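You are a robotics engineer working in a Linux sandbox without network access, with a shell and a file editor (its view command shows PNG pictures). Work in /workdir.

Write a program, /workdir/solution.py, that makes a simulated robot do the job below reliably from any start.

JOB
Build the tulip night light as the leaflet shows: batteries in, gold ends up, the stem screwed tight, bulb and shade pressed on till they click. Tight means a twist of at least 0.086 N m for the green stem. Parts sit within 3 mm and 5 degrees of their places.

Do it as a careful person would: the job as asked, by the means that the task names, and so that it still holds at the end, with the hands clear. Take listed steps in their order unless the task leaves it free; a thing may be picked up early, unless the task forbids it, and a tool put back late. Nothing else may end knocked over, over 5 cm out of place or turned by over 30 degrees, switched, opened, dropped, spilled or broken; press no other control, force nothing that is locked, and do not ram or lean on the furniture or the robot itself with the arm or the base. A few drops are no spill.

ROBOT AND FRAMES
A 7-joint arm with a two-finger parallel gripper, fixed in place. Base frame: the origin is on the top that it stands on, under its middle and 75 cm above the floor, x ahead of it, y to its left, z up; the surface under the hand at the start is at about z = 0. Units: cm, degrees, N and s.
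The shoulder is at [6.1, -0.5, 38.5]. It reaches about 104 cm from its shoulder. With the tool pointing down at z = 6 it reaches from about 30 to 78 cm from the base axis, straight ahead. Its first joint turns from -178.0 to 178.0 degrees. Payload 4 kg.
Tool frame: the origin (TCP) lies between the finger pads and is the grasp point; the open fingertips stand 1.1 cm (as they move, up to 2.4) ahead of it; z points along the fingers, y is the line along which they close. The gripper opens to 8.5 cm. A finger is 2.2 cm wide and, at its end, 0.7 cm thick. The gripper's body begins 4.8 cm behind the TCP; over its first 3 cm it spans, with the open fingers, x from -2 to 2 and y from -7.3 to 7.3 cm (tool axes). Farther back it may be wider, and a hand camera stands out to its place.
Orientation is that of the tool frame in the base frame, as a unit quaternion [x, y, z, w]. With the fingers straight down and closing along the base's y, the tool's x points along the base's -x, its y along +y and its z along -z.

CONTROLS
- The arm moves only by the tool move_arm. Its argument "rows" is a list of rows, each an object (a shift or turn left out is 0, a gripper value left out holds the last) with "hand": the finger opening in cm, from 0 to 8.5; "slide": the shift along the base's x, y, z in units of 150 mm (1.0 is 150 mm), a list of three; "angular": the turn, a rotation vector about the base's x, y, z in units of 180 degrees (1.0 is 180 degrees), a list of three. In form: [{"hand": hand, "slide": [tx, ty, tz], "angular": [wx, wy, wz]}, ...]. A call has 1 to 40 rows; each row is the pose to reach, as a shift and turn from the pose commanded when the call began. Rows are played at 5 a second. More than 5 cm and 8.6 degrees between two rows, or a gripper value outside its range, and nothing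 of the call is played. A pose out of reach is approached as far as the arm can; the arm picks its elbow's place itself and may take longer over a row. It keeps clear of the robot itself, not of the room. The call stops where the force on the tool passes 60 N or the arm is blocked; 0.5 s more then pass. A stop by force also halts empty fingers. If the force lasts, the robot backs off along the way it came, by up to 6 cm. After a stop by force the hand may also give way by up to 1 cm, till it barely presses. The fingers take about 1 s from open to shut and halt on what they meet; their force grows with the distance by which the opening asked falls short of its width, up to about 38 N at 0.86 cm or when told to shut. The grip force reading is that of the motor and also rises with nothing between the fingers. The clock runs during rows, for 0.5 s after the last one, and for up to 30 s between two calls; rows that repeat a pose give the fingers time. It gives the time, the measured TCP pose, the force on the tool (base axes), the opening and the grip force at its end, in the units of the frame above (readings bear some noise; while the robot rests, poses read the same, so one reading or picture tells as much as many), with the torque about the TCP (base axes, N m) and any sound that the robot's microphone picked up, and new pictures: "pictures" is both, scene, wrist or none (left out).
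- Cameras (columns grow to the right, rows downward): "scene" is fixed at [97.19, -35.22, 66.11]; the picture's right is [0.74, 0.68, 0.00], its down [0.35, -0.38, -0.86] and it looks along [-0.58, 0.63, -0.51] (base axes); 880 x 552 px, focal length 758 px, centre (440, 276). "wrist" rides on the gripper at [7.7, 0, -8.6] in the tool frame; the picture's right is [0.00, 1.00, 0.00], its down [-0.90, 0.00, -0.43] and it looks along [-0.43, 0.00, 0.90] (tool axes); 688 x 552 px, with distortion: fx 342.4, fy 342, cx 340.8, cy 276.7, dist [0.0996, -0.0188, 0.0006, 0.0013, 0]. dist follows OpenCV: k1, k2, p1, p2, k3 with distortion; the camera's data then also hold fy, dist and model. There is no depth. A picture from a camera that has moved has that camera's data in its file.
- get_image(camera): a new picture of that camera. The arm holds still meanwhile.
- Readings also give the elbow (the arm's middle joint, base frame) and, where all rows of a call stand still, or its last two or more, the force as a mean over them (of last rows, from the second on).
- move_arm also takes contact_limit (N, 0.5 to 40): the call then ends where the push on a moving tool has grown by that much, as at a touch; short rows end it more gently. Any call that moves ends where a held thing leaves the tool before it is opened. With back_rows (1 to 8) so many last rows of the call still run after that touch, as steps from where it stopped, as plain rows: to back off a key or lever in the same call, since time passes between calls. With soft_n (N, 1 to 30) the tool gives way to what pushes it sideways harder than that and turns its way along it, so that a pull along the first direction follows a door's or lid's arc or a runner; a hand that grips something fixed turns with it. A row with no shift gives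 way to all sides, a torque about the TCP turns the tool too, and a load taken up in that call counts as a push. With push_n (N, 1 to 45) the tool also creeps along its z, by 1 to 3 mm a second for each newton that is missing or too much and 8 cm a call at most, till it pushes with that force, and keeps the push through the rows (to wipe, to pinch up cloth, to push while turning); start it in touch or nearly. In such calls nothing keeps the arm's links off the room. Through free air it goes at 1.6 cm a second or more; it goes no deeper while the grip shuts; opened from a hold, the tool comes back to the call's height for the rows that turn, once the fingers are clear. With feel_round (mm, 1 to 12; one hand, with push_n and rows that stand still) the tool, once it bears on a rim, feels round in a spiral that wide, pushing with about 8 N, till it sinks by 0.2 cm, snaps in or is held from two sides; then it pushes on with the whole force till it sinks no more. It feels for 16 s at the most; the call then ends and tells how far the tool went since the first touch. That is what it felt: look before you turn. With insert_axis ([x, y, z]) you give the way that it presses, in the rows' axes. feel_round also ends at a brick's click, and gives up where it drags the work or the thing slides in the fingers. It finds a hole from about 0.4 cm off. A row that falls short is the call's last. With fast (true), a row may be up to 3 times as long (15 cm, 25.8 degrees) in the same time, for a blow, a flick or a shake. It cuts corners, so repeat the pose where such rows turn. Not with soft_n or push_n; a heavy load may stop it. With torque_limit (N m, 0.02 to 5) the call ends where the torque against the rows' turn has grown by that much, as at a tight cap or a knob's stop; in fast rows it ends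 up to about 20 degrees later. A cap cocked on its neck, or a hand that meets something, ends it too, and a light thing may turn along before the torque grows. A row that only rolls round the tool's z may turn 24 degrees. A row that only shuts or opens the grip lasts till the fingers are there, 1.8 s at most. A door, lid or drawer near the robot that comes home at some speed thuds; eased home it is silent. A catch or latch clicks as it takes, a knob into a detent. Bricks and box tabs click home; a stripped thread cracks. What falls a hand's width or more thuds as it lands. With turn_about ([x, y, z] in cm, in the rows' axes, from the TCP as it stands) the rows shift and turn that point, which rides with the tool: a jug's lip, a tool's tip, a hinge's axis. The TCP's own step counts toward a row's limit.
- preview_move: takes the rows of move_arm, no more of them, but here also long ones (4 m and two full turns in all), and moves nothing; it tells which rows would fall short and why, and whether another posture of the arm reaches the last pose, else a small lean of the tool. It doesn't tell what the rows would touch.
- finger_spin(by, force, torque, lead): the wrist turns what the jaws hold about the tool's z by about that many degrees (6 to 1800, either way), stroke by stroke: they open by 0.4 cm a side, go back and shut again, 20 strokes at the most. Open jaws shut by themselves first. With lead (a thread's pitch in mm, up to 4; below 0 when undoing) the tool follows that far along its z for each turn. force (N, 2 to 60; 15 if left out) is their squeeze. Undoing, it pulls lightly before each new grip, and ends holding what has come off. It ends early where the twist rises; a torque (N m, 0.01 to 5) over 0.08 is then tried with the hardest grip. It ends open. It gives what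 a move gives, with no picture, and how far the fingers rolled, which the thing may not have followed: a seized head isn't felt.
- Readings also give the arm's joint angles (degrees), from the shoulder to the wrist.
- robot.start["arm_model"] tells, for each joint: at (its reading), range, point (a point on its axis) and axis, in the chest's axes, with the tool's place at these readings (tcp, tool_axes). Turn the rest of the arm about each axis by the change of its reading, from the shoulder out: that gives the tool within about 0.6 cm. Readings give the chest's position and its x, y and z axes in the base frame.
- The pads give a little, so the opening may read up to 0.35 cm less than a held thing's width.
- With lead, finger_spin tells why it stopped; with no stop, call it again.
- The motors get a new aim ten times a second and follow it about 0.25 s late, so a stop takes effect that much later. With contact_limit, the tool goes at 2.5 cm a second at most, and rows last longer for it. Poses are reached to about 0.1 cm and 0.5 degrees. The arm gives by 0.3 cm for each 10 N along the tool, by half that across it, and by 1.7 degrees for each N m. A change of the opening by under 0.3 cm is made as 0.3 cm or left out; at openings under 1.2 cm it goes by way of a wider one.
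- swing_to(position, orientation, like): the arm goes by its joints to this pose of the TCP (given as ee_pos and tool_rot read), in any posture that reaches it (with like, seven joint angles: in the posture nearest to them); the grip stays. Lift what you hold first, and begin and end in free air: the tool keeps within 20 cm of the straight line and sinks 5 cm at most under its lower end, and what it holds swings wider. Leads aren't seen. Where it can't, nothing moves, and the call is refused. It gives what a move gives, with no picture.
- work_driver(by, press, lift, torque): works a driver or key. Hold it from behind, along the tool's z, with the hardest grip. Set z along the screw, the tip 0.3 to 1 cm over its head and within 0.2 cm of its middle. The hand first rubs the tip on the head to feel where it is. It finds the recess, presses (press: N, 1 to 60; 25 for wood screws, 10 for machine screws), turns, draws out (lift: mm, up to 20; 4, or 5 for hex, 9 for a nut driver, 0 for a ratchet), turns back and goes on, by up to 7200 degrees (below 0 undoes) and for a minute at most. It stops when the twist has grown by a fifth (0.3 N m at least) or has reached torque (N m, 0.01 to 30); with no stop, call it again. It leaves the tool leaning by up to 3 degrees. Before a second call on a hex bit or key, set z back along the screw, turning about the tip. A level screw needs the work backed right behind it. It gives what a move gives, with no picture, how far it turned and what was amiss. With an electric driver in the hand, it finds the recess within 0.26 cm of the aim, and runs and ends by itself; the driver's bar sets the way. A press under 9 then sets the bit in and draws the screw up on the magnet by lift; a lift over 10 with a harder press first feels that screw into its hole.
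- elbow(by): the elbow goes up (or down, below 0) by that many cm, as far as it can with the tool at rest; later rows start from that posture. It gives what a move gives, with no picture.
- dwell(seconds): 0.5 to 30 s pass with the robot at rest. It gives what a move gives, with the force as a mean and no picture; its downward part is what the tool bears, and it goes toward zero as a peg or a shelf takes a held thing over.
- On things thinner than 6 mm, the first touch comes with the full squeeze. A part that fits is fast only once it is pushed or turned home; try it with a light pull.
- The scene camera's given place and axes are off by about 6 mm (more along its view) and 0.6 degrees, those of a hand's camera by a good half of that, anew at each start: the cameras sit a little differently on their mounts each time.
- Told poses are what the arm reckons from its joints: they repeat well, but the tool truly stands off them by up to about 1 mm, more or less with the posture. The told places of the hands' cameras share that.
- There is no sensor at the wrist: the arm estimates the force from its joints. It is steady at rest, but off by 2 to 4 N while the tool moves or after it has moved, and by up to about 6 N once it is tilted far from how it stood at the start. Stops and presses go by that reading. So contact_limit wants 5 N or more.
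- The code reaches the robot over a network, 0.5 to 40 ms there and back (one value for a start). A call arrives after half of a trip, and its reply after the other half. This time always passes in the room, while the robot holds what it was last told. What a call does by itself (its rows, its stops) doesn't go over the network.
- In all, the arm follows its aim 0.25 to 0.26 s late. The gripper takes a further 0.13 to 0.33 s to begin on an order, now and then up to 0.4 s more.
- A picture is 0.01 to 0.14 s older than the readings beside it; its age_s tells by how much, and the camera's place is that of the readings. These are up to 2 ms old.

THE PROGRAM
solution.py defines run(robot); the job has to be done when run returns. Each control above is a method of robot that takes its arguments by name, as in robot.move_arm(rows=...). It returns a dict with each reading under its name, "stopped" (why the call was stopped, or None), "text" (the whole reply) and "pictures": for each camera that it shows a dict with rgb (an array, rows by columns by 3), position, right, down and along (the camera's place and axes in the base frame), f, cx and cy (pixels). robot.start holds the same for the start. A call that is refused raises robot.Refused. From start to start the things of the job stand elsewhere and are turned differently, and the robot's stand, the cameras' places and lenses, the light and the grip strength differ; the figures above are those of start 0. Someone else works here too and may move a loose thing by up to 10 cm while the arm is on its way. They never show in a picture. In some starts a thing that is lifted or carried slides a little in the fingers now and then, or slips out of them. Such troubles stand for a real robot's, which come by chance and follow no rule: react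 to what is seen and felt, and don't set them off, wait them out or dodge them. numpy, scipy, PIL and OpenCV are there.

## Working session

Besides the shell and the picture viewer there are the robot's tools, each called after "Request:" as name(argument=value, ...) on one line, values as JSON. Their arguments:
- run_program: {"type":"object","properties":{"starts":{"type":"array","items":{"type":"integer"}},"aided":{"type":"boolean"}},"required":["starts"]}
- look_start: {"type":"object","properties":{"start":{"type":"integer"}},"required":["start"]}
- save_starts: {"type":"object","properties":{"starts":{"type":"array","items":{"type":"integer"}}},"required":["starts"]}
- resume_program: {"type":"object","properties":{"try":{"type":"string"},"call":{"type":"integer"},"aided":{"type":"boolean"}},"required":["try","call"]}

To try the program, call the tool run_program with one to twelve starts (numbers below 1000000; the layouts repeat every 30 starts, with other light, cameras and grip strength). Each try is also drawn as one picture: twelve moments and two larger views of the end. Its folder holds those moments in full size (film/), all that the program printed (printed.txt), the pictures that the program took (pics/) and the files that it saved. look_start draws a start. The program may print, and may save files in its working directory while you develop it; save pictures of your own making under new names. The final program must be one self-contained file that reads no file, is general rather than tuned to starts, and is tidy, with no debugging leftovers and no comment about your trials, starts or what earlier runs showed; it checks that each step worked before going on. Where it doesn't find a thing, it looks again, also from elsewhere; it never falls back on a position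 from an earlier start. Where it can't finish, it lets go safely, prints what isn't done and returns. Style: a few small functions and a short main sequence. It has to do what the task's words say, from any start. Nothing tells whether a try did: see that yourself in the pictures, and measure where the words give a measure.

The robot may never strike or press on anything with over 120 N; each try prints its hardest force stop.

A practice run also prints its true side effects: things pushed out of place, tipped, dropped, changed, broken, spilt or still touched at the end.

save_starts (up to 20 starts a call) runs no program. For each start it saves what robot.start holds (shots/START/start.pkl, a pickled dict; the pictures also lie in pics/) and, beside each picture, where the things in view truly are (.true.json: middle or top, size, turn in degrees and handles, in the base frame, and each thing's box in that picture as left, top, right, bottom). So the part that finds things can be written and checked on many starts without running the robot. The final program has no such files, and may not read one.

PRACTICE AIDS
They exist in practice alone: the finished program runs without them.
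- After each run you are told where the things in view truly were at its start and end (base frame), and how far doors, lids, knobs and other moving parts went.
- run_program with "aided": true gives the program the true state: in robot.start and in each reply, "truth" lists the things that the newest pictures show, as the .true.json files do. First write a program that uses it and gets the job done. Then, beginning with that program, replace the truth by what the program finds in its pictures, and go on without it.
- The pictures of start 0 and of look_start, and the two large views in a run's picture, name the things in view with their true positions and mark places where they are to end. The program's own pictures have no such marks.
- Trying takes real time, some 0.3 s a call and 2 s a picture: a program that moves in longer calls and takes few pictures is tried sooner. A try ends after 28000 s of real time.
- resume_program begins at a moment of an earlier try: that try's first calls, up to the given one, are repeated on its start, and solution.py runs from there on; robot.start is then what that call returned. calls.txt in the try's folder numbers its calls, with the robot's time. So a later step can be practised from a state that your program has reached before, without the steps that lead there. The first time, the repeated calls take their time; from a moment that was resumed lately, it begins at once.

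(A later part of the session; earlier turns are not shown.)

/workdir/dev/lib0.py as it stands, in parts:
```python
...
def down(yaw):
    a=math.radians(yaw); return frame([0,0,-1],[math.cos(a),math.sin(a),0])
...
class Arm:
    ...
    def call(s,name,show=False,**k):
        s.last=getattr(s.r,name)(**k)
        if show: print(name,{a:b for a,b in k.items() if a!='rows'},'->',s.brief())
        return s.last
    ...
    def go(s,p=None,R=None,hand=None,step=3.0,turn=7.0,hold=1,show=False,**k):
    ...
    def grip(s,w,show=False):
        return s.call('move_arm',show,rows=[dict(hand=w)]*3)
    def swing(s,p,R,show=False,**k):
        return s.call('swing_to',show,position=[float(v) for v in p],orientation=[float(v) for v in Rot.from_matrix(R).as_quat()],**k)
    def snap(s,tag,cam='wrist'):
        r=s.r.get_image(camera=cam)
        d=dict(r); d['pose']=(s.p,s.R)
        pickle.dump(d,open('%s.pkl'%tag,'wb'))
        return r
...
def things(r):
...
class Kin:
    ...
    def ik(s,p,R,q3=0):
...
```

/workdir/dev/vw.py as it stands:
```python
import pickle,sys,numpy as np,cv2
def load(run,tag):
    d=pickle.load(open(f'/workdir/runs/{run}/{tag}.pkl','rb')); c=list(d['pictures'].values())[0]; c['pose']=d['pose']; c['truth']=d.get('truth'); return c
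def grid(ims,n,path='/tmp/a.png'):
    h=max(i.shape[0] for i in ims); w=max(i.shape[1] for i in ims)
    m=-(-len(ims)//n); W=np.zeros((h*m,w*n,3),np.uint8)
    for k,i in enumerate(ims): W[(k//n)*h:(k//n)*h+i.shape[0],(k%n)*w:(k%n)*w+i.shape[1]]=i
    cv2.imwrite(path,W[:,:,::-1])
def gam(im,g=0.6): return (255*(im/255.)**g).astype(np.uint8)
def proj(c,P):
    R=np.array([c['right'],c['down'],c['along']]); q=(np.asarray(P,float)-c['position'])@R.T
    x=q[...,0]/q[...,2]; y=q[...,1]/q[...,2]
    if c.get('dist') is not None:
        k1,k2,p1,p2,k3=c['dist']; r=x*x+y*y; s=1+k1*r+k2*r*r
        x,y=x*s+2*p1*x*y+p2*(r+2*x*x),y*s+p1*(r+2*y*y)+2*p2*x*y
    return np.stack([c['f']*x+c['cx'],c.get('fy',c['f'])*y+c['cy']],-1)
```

Request:
run_program(starts=[0], aided=true)

```text
start 0: the program ran to its end; ended at 271 s after 89 calls; force stops 0; side effects: tulip bloom is still touched; picture: runs/007_start0/film.png
truly, at the start (base frame, cm): cream lamp pot middle [48.6, 27.1, 5.5], turned 172.0 degrees; blue battery middle [15.3, 33.9, 2.5], turned -42.0 degrees; blue battery middle [62.4, 27.7, 3.1], turned -103.0 degrees; brown battery cover middle [27.0, 38.5, 2.3], turned -27.0 degrees; green leaf ring middle [36.3, 14.7, 3.8], turned 6.0 degrees; green stem middle [50.8, 38.1, 5.6], turned 37.0 degrees; white bulb middle [60.0, 36.2, 2.1], turned 171.0 degrees; purple tulip shade middle [70.5, 43.6, 3.3], turned -76.0 degrees
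truly, at the end (base frame, cm): cream lamp pot middle [48.6, 27.1, 5.4], turned 172.0 degrees; blue battery middle [15.3, 33.9, 2.5], turned -42.0 degrees; blue battery middle [62.4, 27.7, 3.1], turned -103.0 degrees; brown battery cover middle [27.0, 38.4, 2.3], turned -12.0 degrees; green leaf ring middle [36.3, 14.7, 3.8], turned 6.0 degrees; green stem middle [72.1, 2.8, 1.0], turned -94.0 degrees; white bulb middle [65.7, 38.2, 2.1], turned 154.0 degrees; purple tulip shade middle [54.4, -0.1, 34.6], turned -87.0 degrees
truly, parts that move: top white drawer unit drawer slides from 0 (shut) to 475 (open) mm: 0 at the start, 0 to 0 on the way, 0 at the end; trolley wheel turns from 0 (shut) to 360 (open) degrees: 0 at the start, 0 to 0 on the way, 0 at the end; trolley castor turns from 0 (shut) to 360 (open) degrees: 0 at the start, 0 to 0 on the way, 0 at the end
 0.03 -0.03 -0.06]
t164.4 p[50.79 38.13 10.02] F[0.7, 0.2, 0.8] M[-0.04, 0.02, 0.14] w3.95 g0.1  [40.6, 56.6, 0.8, 74.6, -1.0, 48.9, -19.5]
move_arm {} -> t166.3 p[50.79 38.13 10.02] F[0.4, 0.7, -0.2] M[-0.04, -0.03, 0.08] w1.22 g26.3 mean force: [0.44, 0.58, -0.21]
swing t171.2 [-0. 27.  0. 81.  0. 72. 20.] [-0.1, 27.2, 0.2, 81.4, -0.1, 71.5, 20.2] fk err [-0.   -0.05 -0.04]
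swing t173.3 [   7.   44.    0.   86.  118.   67. -137.] [-9.7, 24.7, -3.9, 88.0, 0.2, 62.2, 15.7] fk err [-0.02  0.   -0.02]
swing t178.3 [-21.  27.   0.  83. -53.  37. -68.] [-21.4, 27.2, 0.3, 82.5, -53.3, 37.0, -68.3] fk err [-0.03  0.   -0.09]
swing t183.5 [-0. 27.  0. 81.  0. 72. 20.] [-1.0, 27.1, -1.2, 81.5, 0.5, 71.4, 19.7] fk err [-0.09  0.02 -0.02]
swing t186.3 [ 40.  45.   0.  67.   0.  69. -20.] [39.6, 44.6, -1.4, 66.9, 1.1, 68.4, -21.1] fk err [ 0.02 -0.    0.05]
swing t196.5 [ 26.  24.   0. 124.   0.  32. -20.] [26.0, 24.1, 0.7, 124.3, -1.0, 31.5, -18.3] fk err [0.03 0.06 0.01]
t201.1 p[36.27 14.71  3.08] F[0.7, -1.3, 0.8] M[0.13, -0.01, 0.05] w5.09 g0.0  [25.4, 50.1, -0.2, 127.2, -1.2, 2.9, -18.1]
move_arm {} -> t203.2 p[36.27 14.71  3.07] F[0.7, -0.9, 0.4] M[0.02, -0.01, 0.04] w2.39 g37.5 mean force: [0.76, -1.04, 0.72]
swing t208.0 [-0. 27.  0. 81.  0. 72. 20.] [-0.3, 27.2, -0.2, 81.2, 0.0, 71.6, 20.1] fk err [-0.    0.09  0.02]
swing t217.9 [   7.   44.    0.   86.  118.   67. -137.] [7.2, 44.1, 0.6, 86.2, 118.1, 66.4, -137.9] fk err [-0.    0.01  0.01]
refused it found no way there; nothing moved
swing t227.9 [-0. 27.  0. 81.  0. 72. 20.] [-1.5, 27.3, -2.0, 81.1, 0.9, 71.7, 19.4] fk err [-0.03 -0.04  0.  ]
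swing t230.6 [ 26.  24.   0. 124.   0.  32. -20.] [26.2, 24.2, 0.5, 124.4, -0.3, 31.5, -19.3] fk err [-0.05  0.03 -0.03]
swing t240.5 [34. 52.  0. 72.  0. 33.  0.] [33.3, 51.9, -1.2, 72.2, 1.3, 32.4, -0.8] fk err [-0.05  0.03 -0.04]
t245.1 p[70.47 43.59  3.86] F[-1.0, -1.6, 1.5] M[0.24, -0.13, 0.18] w7.07 g0.0  [33.6, 72.8, -0.9, 53.7, 1.2, 29.9, -0.6]
move_arm {} -> t247.0 p[70.48 43.57  3.89] F[-1.1, -1.5, 1.7] M[0.22, -0.14, 0.17] w4.48 g34.2 mean force: [-1.09, -1.53, 1.68]
swing t251.4 [-0. 27.  0. 81.  0. 72. 20.] [-0.2, 27.1, 0.2, 81.3, -0.3, 71.5, 20.6] fk err [0.02 0.01 0.06]
swing t261.3 [   7.   44.    0.   86.  118.   67. -137.] [7.5, 44.2, 1.0, 86.1, 117.8, 66.3, -138.0] fk err [-0.03 -0.05 -0.08]
refused it found no way there; nothing moved
swing t271.3 [-0. 27.  0. 81.  0. 72. 20.] [-0.8, 27.1, -1.0, 81.6, 0.6, 71.2, 19.4] fk err [-0.02 -0.09  0.01]
```

```bash
cd /workdir; cat runs/007_start0/printed.txt | cut -c1-220
```

```text
swing t6.4 [-29.  31.   0. 124. -59.  58. -29.] [-28.1, 31.3, 0.6, 123.9, -59.3, 58.7, -28.5] fk err [-0.04  0.03  0.  ]
pot_side t14.3 p[46.36 18.86 13.61] F[-0.2, -3.1, -0.5] M[0.22, -0.1, 0.05] w8.51 g0.3  [-13.5, 51.1, -9.9, 125.5, -94.3, 40.8, -4.4]
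no ik [28.64 17.79 25.52]
swing t18.3 [-38.  43.   0. 107. -34.  72. -22.] [-37.8, 42.9, 1.0, 107.6, -35.0, 71.9, -20.9] fk err [0.02 0.03 0.02]
ring_side t26.2 p[36.87  9.31  9.68] F[0.0, -5.7, 0.2] M[0.41, -0.05, -0.12] w8.51 g0.0  [-30.0, 57.5, -10.0, 121.4, -53.2, 42.3, -8.7]
swing t30.6 [-15.  45.   0. 101. -64.  57. -42.] [-15.2, 45.4, -0.4, 100.8, -63.4, 56.8, -42.0] fk err [-0.03  0.06  0.02]
bat_side t38.5 p[61.27 23.28  9.65] F[0.3, -3.2, -1.3] M[0.46, -0.02, 0.15] w8.51 g0.1  [-4.4, 61.5, -8.2, 95.5, -79.4, 40.5, -33.1]
swing t45.1 [  21.   37.    0.  121. -142.   30.  -18.] [22.2, 37.1, 1.3, 120.7, -140.8, 30.0, -19.6] fk err [ 0.01 -0.    0.01]
shade_side t53.0 p[66.56 39.69 10.65] F[0.5, -2.9, 0.8] M[0.13, 0.18, 0.29] w8.51 g0.0  [29.1, 60.0, 2.4, 94.8, -146.2, 26.5, -21.0]
swing t62.9 [ 34.  57.   0.  52.   0.  71. -14.] [33.9, 56.9, 0.3, 52.1, -0.2, 71.0, -13.7] fk err [-0.04 -0.01  0.01]
t67.5 p[60.01 36.21  4.27] F[1.2, -2.3, 1.1] M[0.29, 0.09, 0.05] w5.05 g0.1  [33.5, 69.3, 0.0, 56.0, -0.5, 54.7, -13.2]
move_arm {} -> t69.4 p[60.01 36.18  4.35] F[1.4, -2.4, 0.5] M[0.23, 0.12, 0.05] w1.03 g0.1 mean force: [1.29, -2.46, 0.64]
swing t74.0 [-0. 27.  0. 81.  0. 72. 20.] [-0.4, 27.0, -0.4, 81.6, 0.1, 71.3, 20.0] fk err [-0.06  0.06 -0.05]
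swing t82.6 [   7.   44.    0.   86.  118.   67. -137.] [7.0, 44.1, 0.2, 85.9, 117.9, 66.5, -137.3] fk err [-0.01  0.01  0.08]
swing t92.0 [-21.  27.   0.  83. -53.  37. -68.] [-22.0, 27.1, -0.9, 82.5, -52.1, 36.5, -69.2] fk err [-0.02  0.09 -0.02]
swing t97.1 [-0. 27.  0. 81.  0. 72. 20.] [-0.7, 27.0, -0.8, 81.5, 0.2, 71.3, 19.9] fk err [-0.02  0.05  0.01]
swing t99.6 [ 34.  57.   0.  52.   0.  71. -14.] [33.4, 56.9, -0.8, 52.1, 0.8, 70.8, -14.2] fk err [ 0.06 -0.03 -0.01]
swing t109.5 [ 61.  31.   0. 104.   0.  45.  -6.] [60.6, 31.1, -1.2, 104.3, 1.3, 44.5, -7.5] fk err [ 0.02 -0.    0.02]
t114.2 p[27.02 38.44  5.21] F[-0.3, -0.9, 0.9] M[0.08, -0.19, 0.0] w5.05 g0.1  [60.2, 50.3, -1.1, 108.3, 1.7, 21.6, -7.6]
move_arm {} -> t115.9 p[27.   38.47  5.27] F[0.1, -0.8, 2.2] M[0.02, -0.21, 0.1] w3.04 g35.4 mean force: [0.27, -1.14, 1.89]
swing t121.3 [-0. 27.  0. 81.  0. 72. 20.] [0.6, 27.2, 1.3, 81.2, -0.6, 71.8, 20.9] fk err [-0.04 -0.01  0.03]
swing t131.2 [   7.   44.    0.   86.  118.   67. -137.] [7.5, 44.2, 0.8, 85.8, 117.4, 66.3, -137.1] fk err [ 0.01  0.08 -0.05]
swing t140.7 [-21.  27.   0.  83. -53.  37. -68.] [-22.2, 27.0, -1.1, 82.8, -52.9, 36.0, -68.2] fk err [-0.01 -0.03  0.06]
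swing t147.2 [-0. 27.  0. 81.  0. 72. 20.] [-0.5, 27.2, -0.7, 81.3, 0.4, 71.7, 19.5] fk err [-0.03  0.02  0.01]
swing t150.6 [ 61.  31.   0. 104.   0.  45.  -6.] [59.9, 31.3, -1.7, 104.1, 1.0, 44.8, -7.1] fk err [-0.   -0.05 -0.05]
swing t159.7 [ 40.  45.   0.  67.   0.  69. -20.] [40.7, 44.6, 1.1, 66.9, -0.9, 68.5, -19.6] fk err [ 0.03 -0.03 -0.06]
t164.4 p[50.79 38.13 10.02] F[0.7, 0.2, 0.8] M[-0.04, 0.02, 0.14] w3.95 g0.1  [40.6, 56.6, 0.8, 74.6, -1.0, 48.9, -19.5]
move_arm {} -> t166.3 p[50.79 38.13 10.02] F[0.4, 0.7, -0.2] M[-0.04, -0.03, 0.08] w1.22 g26.3 mean force: [0.44, 0.58, -0.21]
swing t171.2 [-0. 27.  0. 81.  0. 72. 20.] [-0.1, 27.2, 0.2, 81.4, -0.1, 71.5, 20.2] fk err [-0.   -0.05 -0.04]
swing t173.3 [   7.   44.    0.   86.  118.   67. -137.] [-9.7, 24.7, -3.9, 88.0, 0.2, 62.2, 15.7] fk err [-0.02  0.   -0.02]
swing t178.3 [-21.  27.   0.  83. -53.  37. -68.] [-21.4, 27.2, 0.3, 82.5, -53.3, 37.0, -68.3] fk err [-0.03  0.   -0.09]
swing t183.5 [-0. 27.  0. 81.  0. 72. 20.] [-1.0, 27.1, -1.2, 81.5, 0.5, 71.4, 19.7] fk err [-0.09  0.02 -0.02]
swing t186.3 [ 40.  45.   0.  67.   0.  69. -20.] [39.6, 44.6, -1.4, 66.9, 1.1, 68.4, -21.1] fk err [ 0.02 -0.    0.05]
swing t196.5 [ 26.  24.   0. 124.   0.  32. -20.] [26.0, 24.1, 0.7, 124.3, -1.0, 31.5, -18.3] fk err [0.03 0.06 0.01]
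t201.1 p[36.27 14.71  3.08] F[0.7, -1.3, 0.8] M[0.13, -0.01, 0.05] w5.09 g0.0  [25.4, 50.1, -0.2, 127.2, -1.2, 2.9, -18.1]
move_arm {} -> t203.2 p[36.27 14.71  3.07] F[0.7, -0.9, 0.4] M[0.02, -0.01, 0.04] w2.39 g37.5 mean force: [0.76, -1.04, 0.72]
swing t208.0 [-0. 27.  0. 81.  0. 72. 20.] [-0.3, 27.2, -0.2, 81.2, 0.0, 71.6, 20.1] fk err [-0.    0.09  0.02]
swing t217.9 [   7.   44.    0.   86.  118.   67. -137.] [7.2, 44.1, 0.6, 86.2, 118.1, 66.4, -137.9] fk err [-0.    0.01  0.01]
refused it found no way there; nothing moved
swing t227.9 [-0. 27.  0. 81.  0. 72. 20.] [-1.5, 27.3, -2.0, 81.1, 0.9, 71.7, 19.4] fk err [-0.03 -0.04  0.  ]
swing t230.6 [ 26.  24.   0. 124.   0.  32. -20.] [26.2, 24.2, 0.5, 124.4, -0.3, 31.5, -19.3] fk err [-0.05  0.03 -0.03]
swing t240.5 [34. 52.  0. 72.  0. 33.  0.] [33.3, 51.9, -1.2, 72.2, 1.3, 32.4, -0.8] fk err [-0.05  0.03 -0.04]
t245.1 p[70.47 43.59  3.86] F[-1.0, -1.6, 1.5] M[0.24, -0.13, 0.18] w7.07 g0.0  [33.6, 72.8, -0.9, 53.7, 1.2, 29.9, -0.6]
move_arm {} -> t247.0 p[70.48 43.57  3.89] F[-1.1, -1.5, 1.7] M[0.22, -0.14, 0.17] w4.48 g34.2 mean force: [-1.09, -1.53, 1.68]
swing t251.4 [-0. 27.  0. 81.  0. 72. 20.] [-0.2, 27.1, 0.2, 81.3, -0.3, 71.5, 20.6] fk err [0.02 0.01 0.06]
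swing t261.3 [   7.   44.    0.   86.  118.   67. -137.] [7.5, 44.2, 1.0, 86.1, 117.8, 66.3, -138.0] fk err [-0.03 -0.05 -0.08]
refused it found no way there; nothing moved
swing t271.3 [-0. 27.  0. 81.  0. 72. 20.] [-0.8, 27.1, -1.0, 81.6, 0.6, 71.2, 19.4] fk err [-0.02 -0.09  0.01]
```

```bash
cd /workdir && python3 -c "
import sys; sys.path.insert(0,'dev')
from vw import *
ims=[]
for t,n in [('pot_side','pot'),('ring_side','ring'),('bat_side','battery'),('shade_side','shade')]:
    c=load('007_start0',t); ims.append(gam(c['rgb'],0.75)[::-1,::-1])
grid(ims,2)
ims=[]
for t in ['cover_under','cover_sd','ring_under','shade_under']:
    c=load('007_start0',t); u=proj(c,c['pose'][0]).astype(int); ims.append(cv2.resize(gam(c['rgb'],0.55)[u[1]-140:u[1]+140,u[0]-140:u[0]+140],None,fx=1.7,fy=1.7,interpolation=cv2.INTER_CUBIC))
grid(ims,4,'/tmp/b.png')
"; sed -n 30,70p runs/007_start0/calls.txt | tr '\n' ';'
```

```text
30 102.6 s move_arm;31 104.5 s move_arm;32 106.5 s move_arm;33 109.5 s swing_to;34 111.0 s move_arm;35 114.2 s move_arm;36 115.9 s move_arm;37 117.8 s move_arm;38 121.3 s swing_to;39 131.2 s swing_to;40 131.3 s get_image;41 140.7 s swing_to;42 140.8 s get_image;43 147.2 s swing_to;44 150.6 s swing_to;45 152.4 s move_arm;46 153.7 s move_arm;47 155.4 s move_arm;48 157.3 s move_arm;49 159.7 s swing_to;50 161.2 s move_arm;51 164.4 s move_arm;52 166.3 s move_arm;53 168.4 s move_arm;54 171.2 s swing_to;55 173.3 s swing_to;56 173.4 s get_image;57 178.3 s swing_to;58 178.3 s get_image;59 183.5 s swing_to;60 186.3 s swing_to;61 188.0 s move_arm;62 189.3 s move_arm;63 191.3 s move_arm;64 193.2 s move_arm;65 196.5 s swing_to;66 198.0 s move_arm;67 201.1 s move_arm;68 203.2 s move_arm;69 205.1 s move_arm;70 208.0 s swing_to;
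```

View /tmp/a.png

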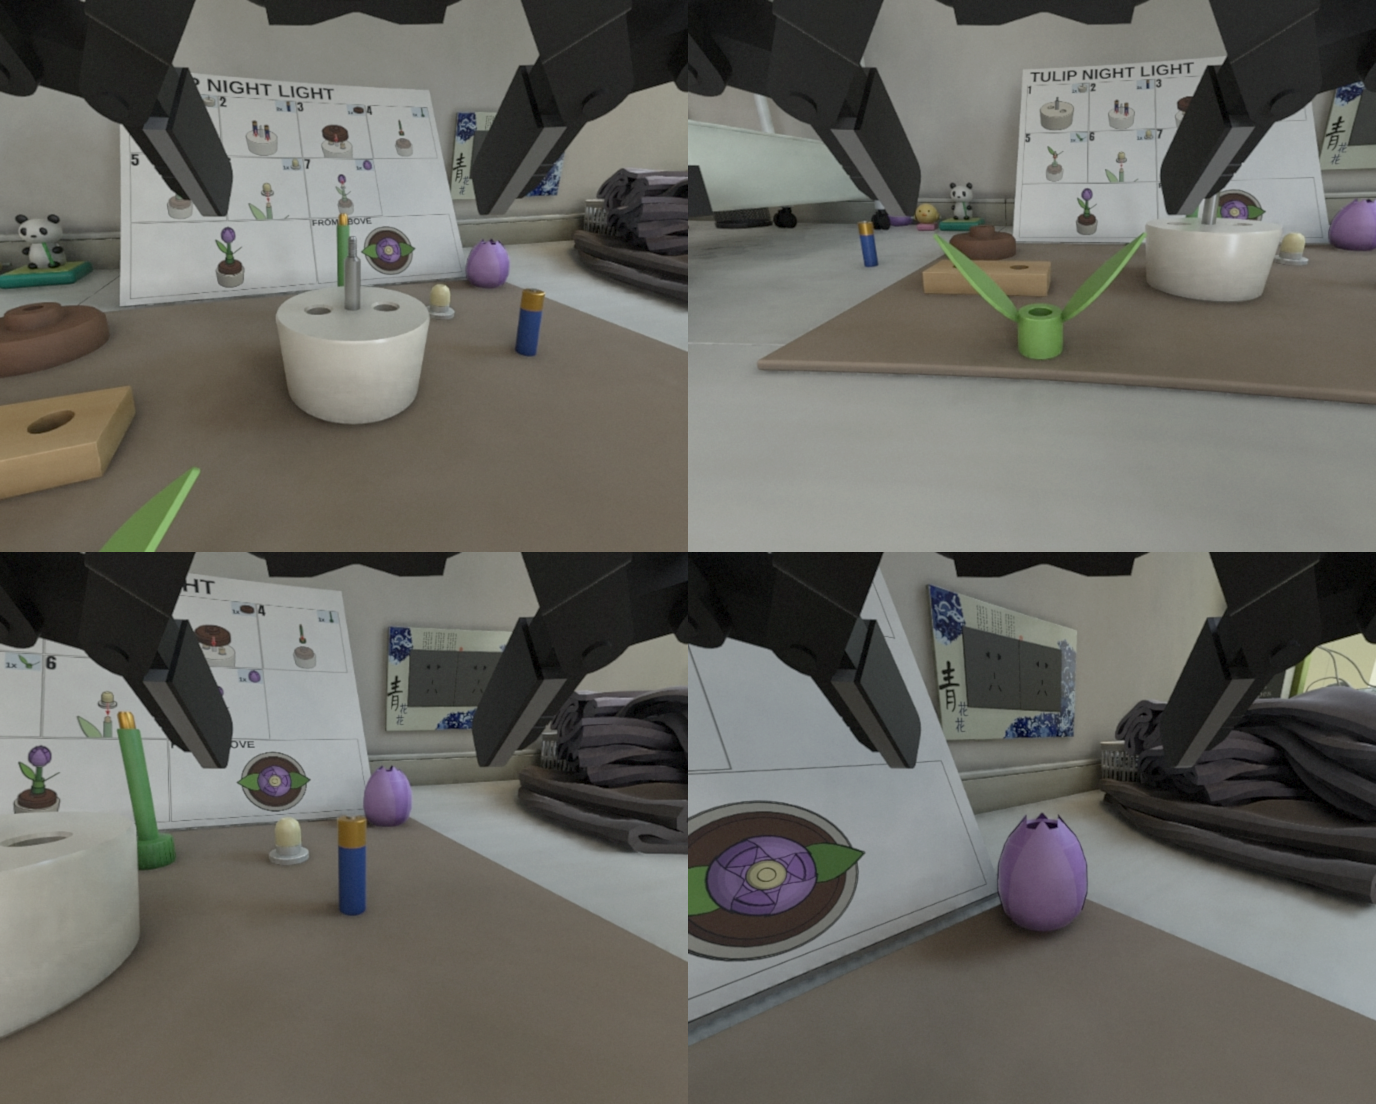

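View /tmp/b.png

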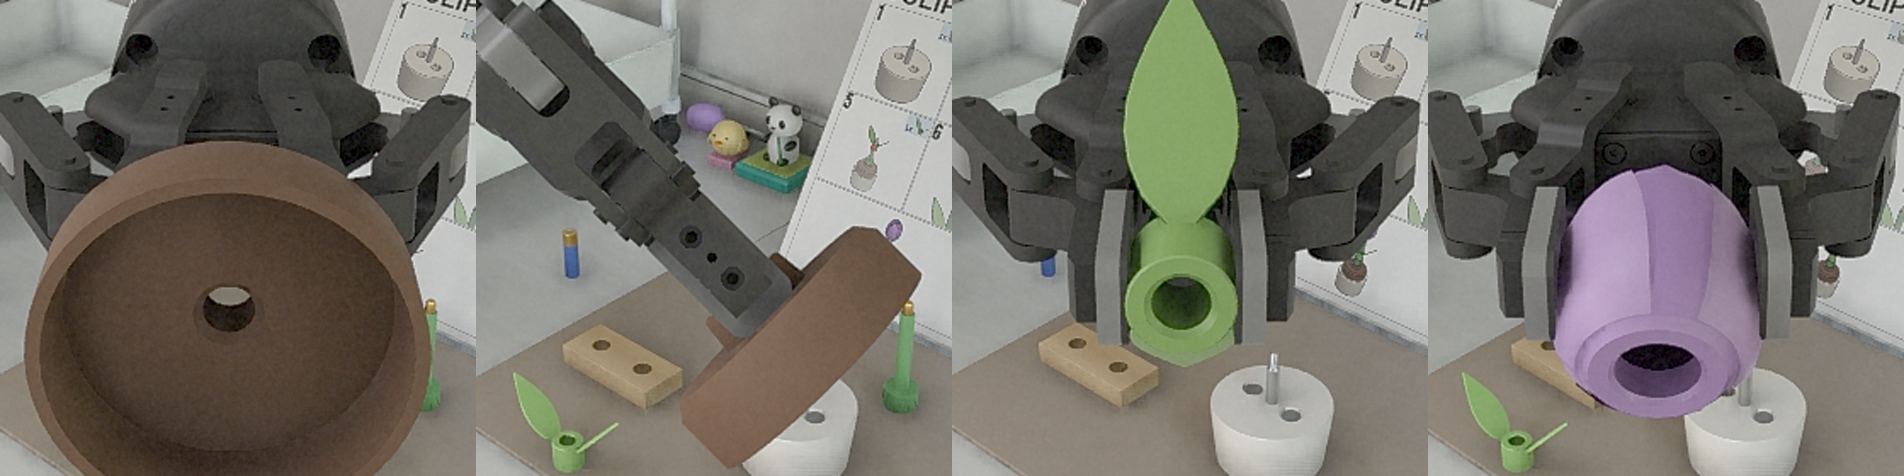

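```bash
cd /workdir && cat > dev/rect.py <<'EOF'
import sys; sys.path.insert(0,'/workdir/dev')
from vw import *
def rect(c,base,up,w,h0,h1,s,side=None):
    base=np.array(base,float); up=np.array(up,float)
    e=np.cross(base-c['position'],up) if side is None else np.array(side,float); e/=np.linalg.norm(e)
    X,Z=np.meshgrid(np.arange(-w,w,1/s),np.arange(h1,h0,-1/s))
    u=proj(c,base+X[...,None]*e+Z[...,None]*up).astype(np.float32)
    im=cv2.remap(gam(c['rgb'],.7),u[...,0],u[...,1],cv2.INTER_CUBIC).copy()
    for x in np.arange(-int(w),int(w)+1):
        for z in np.arange(int(np.ceil(h0)),int(h1)+1):
            cv2.circle(im,(int((x+w)*s),int((h1-z)*s)),2,(255,0,0) if x==0 or z%5==0 else (255,255,0),-1)
    return im
if __name__=='__main__':
    L=lambda t:load('007_start0',t)
    Z=[0,0,1]
    a=[rect(L('pot_side'),[48.6,27.1,.6],Z,5.5,-2.5,10.5,50),rect(L('bat_side'),[50.8,38.1,.6],Z,2,-2.5,10.5,50),rect(L('ring_side'),[36.3,14.7,.6],Z,6,-2.5,10.5,50),rect(L('pot_side'),[27,38.5,.6],Z,5,-2.5,10.5,50)]
    b=[rect(L('bat_side'),[62.4,27.7,.6],Z,2,-1,6,90),rect(L('bat_side'),[60,36.2,.6],Z,2.5,-1,6,90),rect(L('shade_side'),[70.5,43.6,.6],Z,3,-1,6,90),rect(L('bat_side'),[70.5,43.6,.6],Z,3,-1,6,90)]
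    grid([np.hstack(a),np.hstack(b)],1)
EOF
python3 dev/rect.py
```

```text
(no output)
```

View /tmp/a.png

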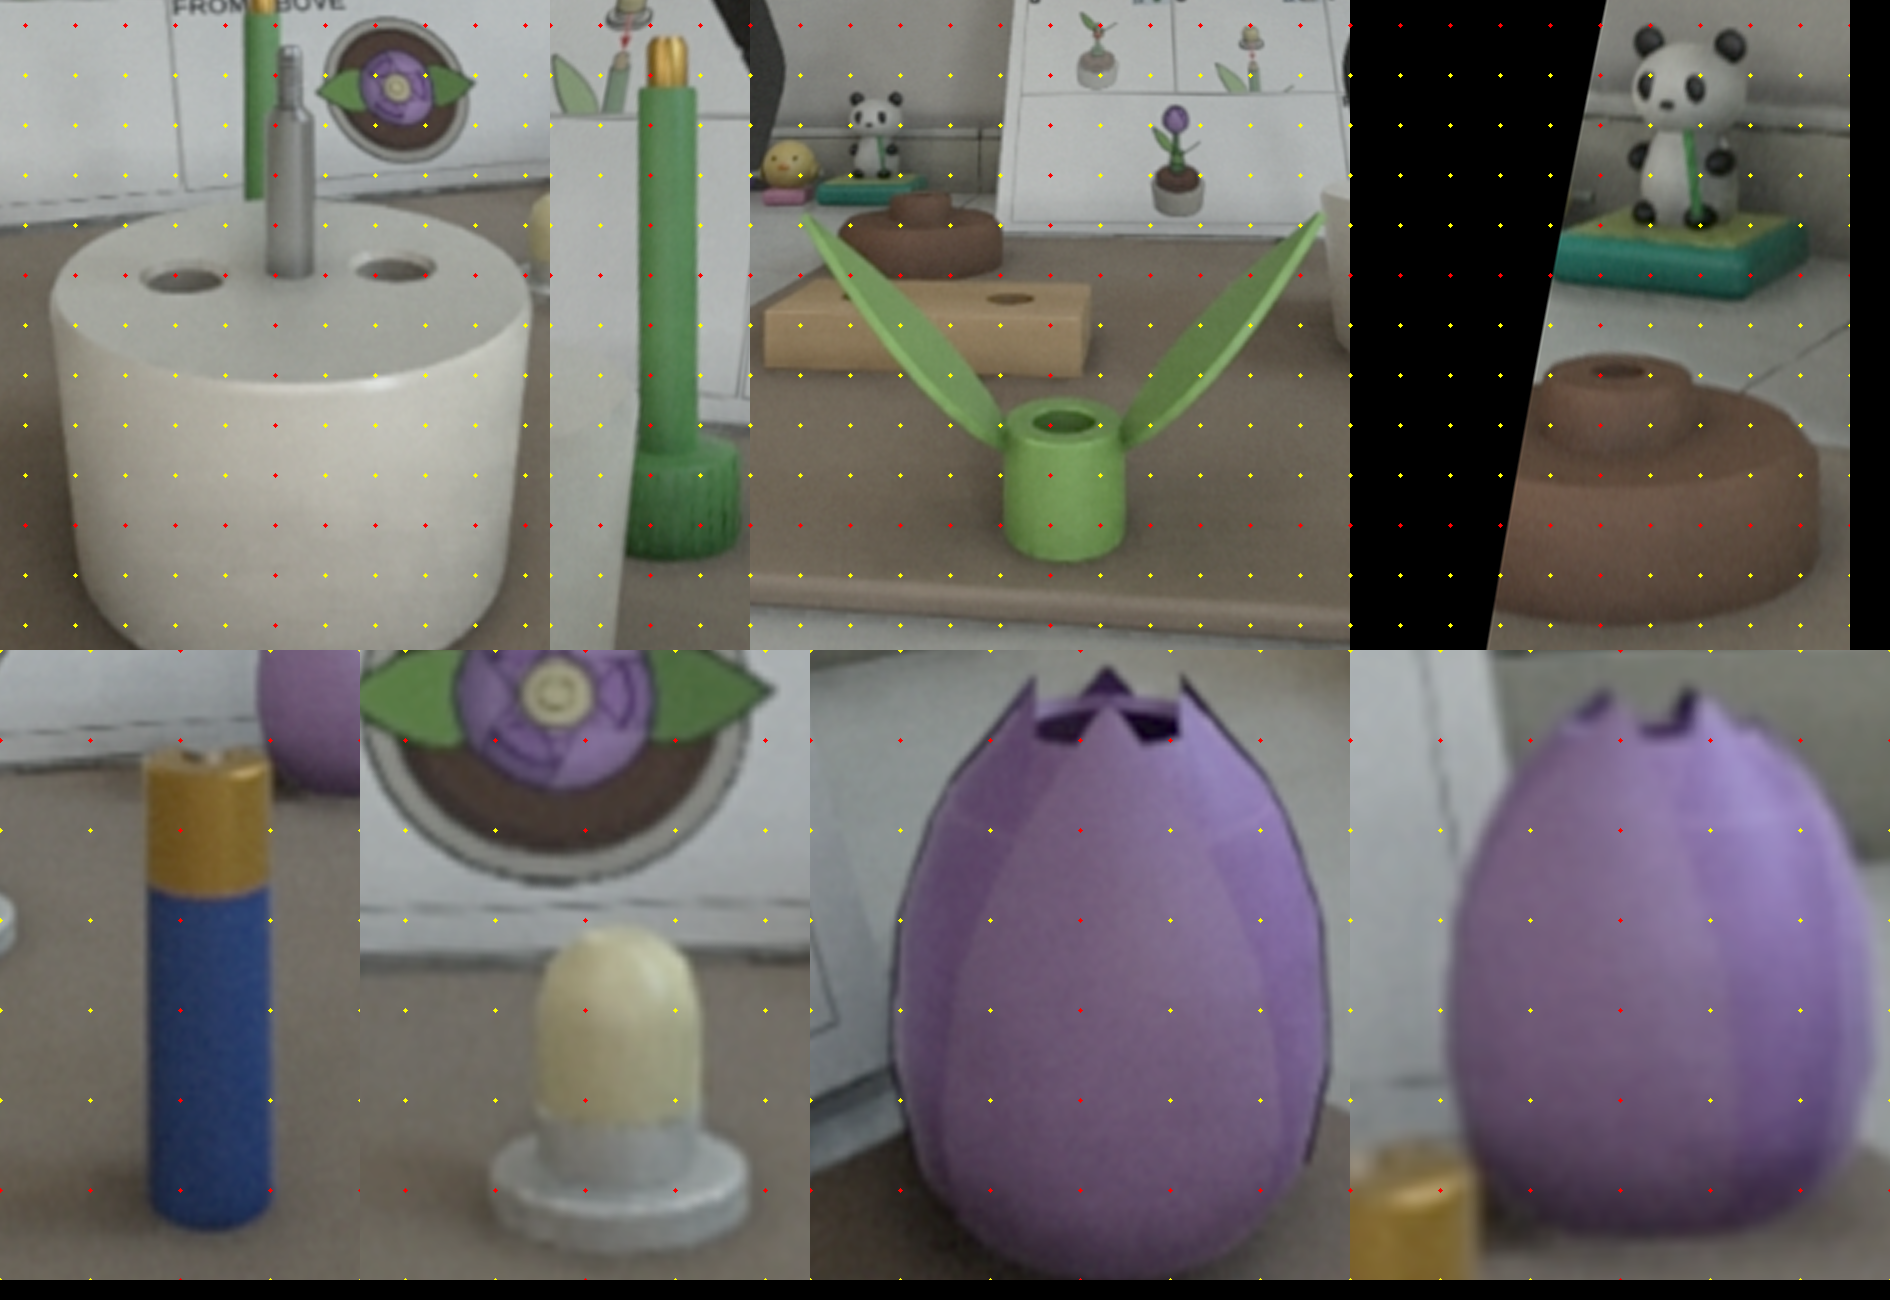

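```bash
cd /workdir && cat > dev/e4.py <<'EOF'
def run(robot):
    A=Arm(robot); K=Kin(robot.start)
    def T(): return things(robot.preview_move(rows=[dict(slide=[0,0,0])]))
    def tell(n): x=T()[n]; print('   TRUE',n,x['centre'],x['yaw'],x['tilt'],x['foot_top_z'])
    def az(c): return math.degrees(math.atan2(c[1],c[0]-6))
    def over(c,z,yaw,hand=None):
        if A.p[2]<z: A.go([A.p[0],A.p[1],z])
        A.go([c[0],c[1],max(z,A.p[2])],down(yaw),step=4.5,turn=8,hand=hand,hold=0)
    def pick(n,h,w,wg,yaw=None,up=20):
        x=T()[n]; c=x['centre']; yaw=az(c) if yaw is None else yaw
        over(c,up,yaw,w)
        x=T()[n]; c=x['centre']; z=x['foot_top_z'][0]+h
        A.go([c[0],c[1],z+3],down(yaw)); A.go([c[0],c[1],z],down(yaw),step=1.5)
        A.grip(wg,show=True)
    p=np.array([50,-10,30.]); R=down(-10)
    A.swing(p,R,like=list(K.ik(p,R)))
    t=T(); print(t.keys()); pot=t['pot']; P=np.array(pot['centre']); P[2]=pot['foot_top_z'][0]
    fold=lambda y:(y-az(P)+90)%180-90+az(P)
    y=fold(pot['yaw']); e=np.array([math.cos(math.radians(y)),math.sin(math.radians(y)),0]); Z=np.array([0,0,1.])
    for n,s in (('battery',1),('battery2',-1)):
        pick(n,6.0,3.5,0.5)
        over(P+s*2.2*e,19,y); A.go(P+s*2.2*e+Z*11.5,down(y)); A.go(P+s*2.2*e+Z*11.5,down(y),show=True); A.snap(n+'_over')
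        A.go(P+s*2.2*e+Z*7.2,down(y),step=.5,contact_limit=6,show=True); tell(n)
        A.grip(2.6,show=True); tell(n)
    y=az(P)
    pick('cover',4.85,5,2.0)
    over(P,19,y); A.go(P+Z*15,down(y));A.go(P+Z*15,down(y),show=True); A.snap('cover_over')
    A.go(P+Z*9.4,down(y),step=.5,contact_limit=6,show=True); tell('cover')
    A.grip(5,show=True); tell('cover')
    pick('stem',7.5,3.5,0)
    over(P,22,y); A.go(P+Z*17.7,down(y));A.go(P+Z*17.7,down(y),show=True); A.snap('stem_over')
    A.go(P+Z*15.5,down(y),step=.3,contact_limit=5,show=True); tell('stem')
    A.grip(2.5,show=True); tell('stem'); A.snap('stem_on')
    for i in range(8):
        A.call('finger_spin',True,by=360,force=15,torque=.11); tell('stem'); tell('pot'); print(A.last['joint angles'])
        if 'rose' in A.last['text'] or 'twist' in A.last['text']: break
    A.go(P+Z*26); A.snap('stem_done')
EOF
cat dev/lib0.py dev/e4.py > solution.py
```

```text
(no output)
```

Request:
run_program(starts=[27,5], aided=true)

```text
start 27: the program ran to its end; ended at 221 s after 83 calls; force stops 0; side effects: none; picture: runs/008_start27/film.png
truly, at the start (base frame, cm): cream lamp pot middle [43.8, -27.8, 5.5], turned -113.0 degrees; blue battery middle [31.9, -11.1, 3.1], turned -62.0 degrees; blue battery middle [36.1, -16.6, 3.1], turned 140.0 degrees; brown battery cover middle [44.2, 4.4, 2.3], turned 140.0 degrees; green leaf ring middle [61.2, -21.6, 3.8], turned 69.0 degrees; green stem middle [64.6, -31.3, 5.6], turned 73.0 degrees; white bulb middle [72.0, -23.5, 2.1], turned -145.0 degrees; purple tulip shade middle [62.9, -39.3, 3.3], turned -12.0 degrees; night light leaflet middle [75.2, 7.5, 13.3], turned -45.0 degrees; brown work mat middle [53.4, -14.4, 0.3],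 turned -46.0 degrees; battery stand middle [38.8, -4.9, 1.5], turned -46.0 degrees; toy panda middle [56.9, 33.6, 5.0], turned -45.0 degrees
truly, at the end (base frame, cm): cream lamp pot middle [43.8, -27.8, 5.5], turned -114.0 degrees; brown battery cover middle [43.8, -27.9, 7.5], turned 90.0 degrees; green leaf ring middle [61.2, -21.6, 3.8], turned 69.0 degrees; green stem middle [43.8, -27.8, 14.2], turned 54.0 degrees; white bulb middle [72.0, -23.5, 2.1], turned -145.0 degrees; purple tulip shade middle [62.9, -39.3, 3.3], turned -12.0 degrees; brown work mat middle [53.4, -14.4, 0.3], turned -46.0 degrees; battery stand middle [38.8, -4.9, 1.5], turned -46.0 degrees
truly, parts that move: trolley castor turns from 0 (shut) to 360 (open) degrees: 0 at the start, 0 to 0 on the way, 0 at the end; trolley wheel turns from 0 (shut) to 360 (open) degrees: 0 at the start, 0 to 0 on the way, 0 at the end
0.1, -0.17] w1.17 g28.1 mean force: [-1.57, 0.02, 0.83]
move_arm {} -> t79.8 p[ 43.86 -27.83  18.26] F[-0.9, 0.8, 1.3] M[-0.06, 0.08, -0.06] w1.17 g28.2 
move_arm {'contact_limit': 5} -> t81.6 p[ 43.82 -27.8   17.05] F[-0.1, 0.7, 1.4] M[-0.06, 0.11, -0.12] w1.17 g28.0 stopped in row 6: the force on the tool changed by as much as was asked; the commanded pose now lies on the row's line, as far along as the tool got
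   TRUE stem [43.8, -27.8, 14.6] 64.0 0 [9.6, 19.6]
move_arm {} -> t83.2 p[ 43.82 -27.8   17.05] F[-0.3, 0.7, 1.0] M[-0.03, 0.11, -0.12] w2.47 g0.0 mean force: [-0.26, 0.68, 1.05]
   TRUE stem [43.8, -27.8, 14.6] 64.0 0 [9.6, 19.6]
finger_spin {'by': 360, 'force': 15, 'torque': 0.11} -> t105.5 p[ 43.81 -27.83  16.95] F[-0.6, -0.1, 1.2] M[0.01, -0.14, -0.08] w1.87 g0.1 mean force: [-0.6, -0.25, 1.18] | fingers rolled: 360.0 | strokes: 3
   TRUE stem [43.8, -27.8, 14.5] 64.0 0 [9.5, 19.5]
   TRUE pot [43.8, -27.8, 5.5] -113.0 0 [0.6, 10.3]
[-3.3, 48.9, 54.9, 101.5, -47.9, 56.3, -138.8]
finger_spin {'by': 360, 'force': 15, 'torque': 0.11} -> t136.8 p[ 43.8  -27.88  16.88] F[-0.5, 0.9, 0.9] M[-0.03, 0.05, -0.1] w1.87 g0.0 mean force: [-0.86, 0.84, 0.24] | fingers rolled: 360.0 | strokes: 3
   TRUE stem [43.8, -27.9, 14.4] 64.0 0 [9.4, 19.4]
   TRUE pot [43.8, -27.9, 5.5] -114.0 0 [0.6, 10.3]
[-3.5, 48.7, 54.5, 101.7, -47.9, 55.7, -138.8]
finger_spin {'by': 360, 'force': 15, 'torque': 0.11} -> t168.2 p[ 43.79 -27.85  16.81] F[-0.7, 1.0, 0.5] M[-0.03, 0.1, -0.18] w1.87 g0.0 mean force: [-0.72, 0.96, 0.43] | fingers rolled: 360.0 | strokes: 3
   TRUE stem [43.8, -27.9, 14.3] 65.0 0 [9.3, 19.3]
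   TRUE pot [43.8, -27.9, 5.5] -114.0 0 [0.6, 10.3]
[-3.5, 48.7, 54.3, 101.8, -47.7, 55.4, -138.6]
finger_spin {'by': 360, 'force': 15, 'torque': 0.11} -> t199.0 p[ 43.91 -27.78  16.73] F[-1.5, -0.6, 2.6] M[0.14, -0.12, -0.03] w1.87 g0.0 mean force: [-1.48, -0.57, 2.68] | fingers rolled: 360.0 | strokes: 3
   TRUE stem [43.8, -27.8, 14.2] 65.0 0 [9.2, 19.2]
   TRUE pot [43.8, -27.8, 5.5] -114.0 0 [0.6, 10.3]
[-3.4, 49.0, 54.3, 101.3, -47.5, 55.9, -139.0]
finger_spin {'by': 360, 'force': 15, 'torque': 0.11} -> t219.5 p[ 43.81 -27.86  16.71] F[-0.4, 0.7, 1.1] M[-0.06, 0.18, -0.04] w1.87 g0.0 mean force: [-0.48, 0.69, 1.07] | fingers rolled: 3.0 | strokes: 2 | stopped: the twist at the wrist rose to the torque asked for
   TRUE stem [43.8, -27.8, 14.2] 54.0 0 [9.2, 19.2]
   TRUE pot [43.8, -27.8, 5.5] -114.0 0 [0.6, 10.3]
[-29.5, 38.6, 10.4, 100.8, -9.5, 41.1, -2.9]

start 5: the program ran to its end; ended at 205 s after 80 calls; force stops 0; side effects: none; picture: runs/008_start5/film.png
truly, at the start (base frame, cm): cream lamp pot middle [32.3, -12.3, 5.5], turned 152.0 degrees; blue battery middle [49.4, -18.6, 3.1], turned -38.0 degrees; blue battery middle [63.4, -6.1, 3.1], turned 35.0 degrees; brown battery cover middle [43.1, 4.7, 2.3], turned 177.0 degrees; green leaf ring middle [46.1, -11.5, 3.8], turned 133.0 degrees; green stem middle [41.4, -22.0, 5.6], turned -61.0 degrees; white bulb middle [56.9, -11.0, 2.1], turned -76.0 degrees; purple tulip shade middle [66.7, -20.7, 3.3], turned 99.0 degrees; brown work mat middle [48.9, -10.1, 0.3], turned -45.0 degrees; night light leaflet middle [70.3, 11.0, 13.3], turned -46.0 degrees; battery stand middle [34.1, -0.8, 1.5], turned -45.0 degrees
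truly, at the end (base frame, cm): cream lamp pot middle [32.2, -12.3, 5.5], turned 150.0 degrees; blue battery middle [34.0, -13.4, 5.0], turned -46.0 degrees; blue battery middle [30.3, -11.2, 5.0], turned 10.0 degrees; brown battery cover middle [42.7, 11.6, 2.3], turned 177.0 degrees; green leaf ring middle [46.1, -11.5, 3.8], turned 133.0 degrees; green stem middle [32.2, -12.3, 14.2], turned -53.0 degrees; white bulb middle [56.9, -11.0, 2.1], turned -76.0 degrees; purple tulip shade middle [66.7, -20.7, 3.3], turned 99.0 degrees; battery stand middle [34.1, -0.8, 1.5], turned -45.0 degrees; brown work mat middle [48.9, -10.1, 0.3], turned -45.0 degrees
truly, parts that move: trolley castor turns from 0 (shut) to 360 (open) degrees: 0 at the start, 0 to 0 on the way, 0 at the end; trolley wheel turns from 0 (shut) to 360 (open) degrees: 0 at the start, 0 to 0 on the way, 0 at the end
10.  ] F[0.5, -0.5, -0.1] M[0.09, 0.03, 0.26] w1.97 g0.1 
   TRUE cover [42.7, 11.6, 2.3] 177.0 0 [0.6, 4.0]
move_arm {} -> t62.1 p[ 32.3  -12.29  10.01] F[0.2, 0.4, -0.3] M[-0.13, -0.1, 0.24] w4.97 g0.0 mean force: [0.18, 0.08, -0.22]
   TRUE cover [42.7, 11.6, 2.3] 177.0 0 [0.6, 4.0]
move_arm {} -> t69.6 p[ 41.36 -21.99   8.07] F[0.5, -0.9, -1.3] M[-0.01, 0.1, 0.15] w1.20 g42.8 mean force: [0.58, -0.92, -1.28]
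move_arm {} -> t74.5 p[ 32.32 -12.3   18.31] F[-0.8, 0.1, -0.6] M[-0.06, -0.17, -0.05] w1.20 g42.7 
move_arm {'contact_limit': 5} -> t76.3 p[ 32.24 -12.3   17.12] F[-0.2, -0.5, 1.4] M[0.1, -0.05, 0.23] w1.20 g43.2 stopped in row 6: the force on the tool changed by as much as was asked; the commanded pose now lies on the row's line, as far along as the tool got
   TRUE stem [32.3, -12.3, 14.6] -54.0 0 [9.6, 19.6]
move_arm {} -> t77.9 p[ 32.32 -12.25  17.1 ] F[0.7, -0.1, 0.8] M[0.02, 0.07, 0.09] w2.57 g0.0 mean force: [0.34, -0.33, 0.75]
   TRUE stem [32.3, -12.3, 14.6] -54.0 0 [9.6, 19.6]
finger_spin {'by': 360, 'force': 15, 'torque': 0.11} -> t100.8 p[ 32.29 -12.29  17.05] F[1.3, 0.8, 0.6] M[-0.14, 0.0, -0.01] w1.85 g0.0 mean force: [1.09, 0.86, -0.28] | fingers rolled: 360.0 | strokes: 3
   TRUE stem [32.3, -12.3, 14.5] -55.0 0 [9.5, 19.5]
   TRUE pot [32.3, -12.3, 5.5] 152.0 0 [0.6, 10.3]
[16.6, 32.9, 57.7, 135.4, -50.7, 36.4, -124.5]
finger_spin {'by': 360, 'force': 15, 'torque': 0.11} -> t132.6 p[ 32.22 -12.26  17.02] F[1.0, -1.0, -0.4] M[0.22, 0.15, -0.1] w1.85 g0.1 mean force: [1.07, -0.79, -0.3] | fingers rolled: 360.0 | strokes: 3
   TRUE stem [32.3, -12.3, 14.4] -55.0 0 [9.4, 19.4]
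   TRUE pot [32.3, -12.3, 5.5] 152.0 0 [0.6, 10.3]
[17.5, 33.6, 58.9, 135.5, -51.5, 37.0, -123.6]
finger_spin {'by': 360, 'force': 15, 'torque': 0.11} -> t164.3 p[ 32.25 -12.26  16.97] F[1.4, -1.5, -0.9] M[0.21, 0.28, -0.07] w1.85 g0.1 mean force: [1.27, -1.85, -0.78] | fingers rolled: 360.0 | strokes: 3
   TRUE stem [32.3, -12.3, 14.3] -55.0 0 [9.3, 19.3]
   TRUE pot [32.3, -12.3, 5.5] 152.0 0 [0.6, 10.3]
[18.5, 34.3, 59.9, 135.4, -51.7, 37.5, -123.6]
finger_spin {'by': 360, 'force': 15, 'torque': 0.11} -> t203.7 p[ 32.18 -12.27  16.89] F[0.4, 0.0, -1.2] M[0.0, 0.1, -0.03] w1.85 g0.1 mean force: [0.53, 0.13, -1.18] | fingers rolled: 321.0 | strokes: 4 | stopped: the twist at the wrist rose to the torque asked for
   TRUE stem [32.2, -12.3, 14.2] -53.0 0 [9.2, 19.2]
   TRUE pot [32.2, -12.3, 5.5] 150.0 0 [0.6, 10.3]
[12.1, 30.7, 50.1, 134.7, -44.5, 33.2, -94.3]
```

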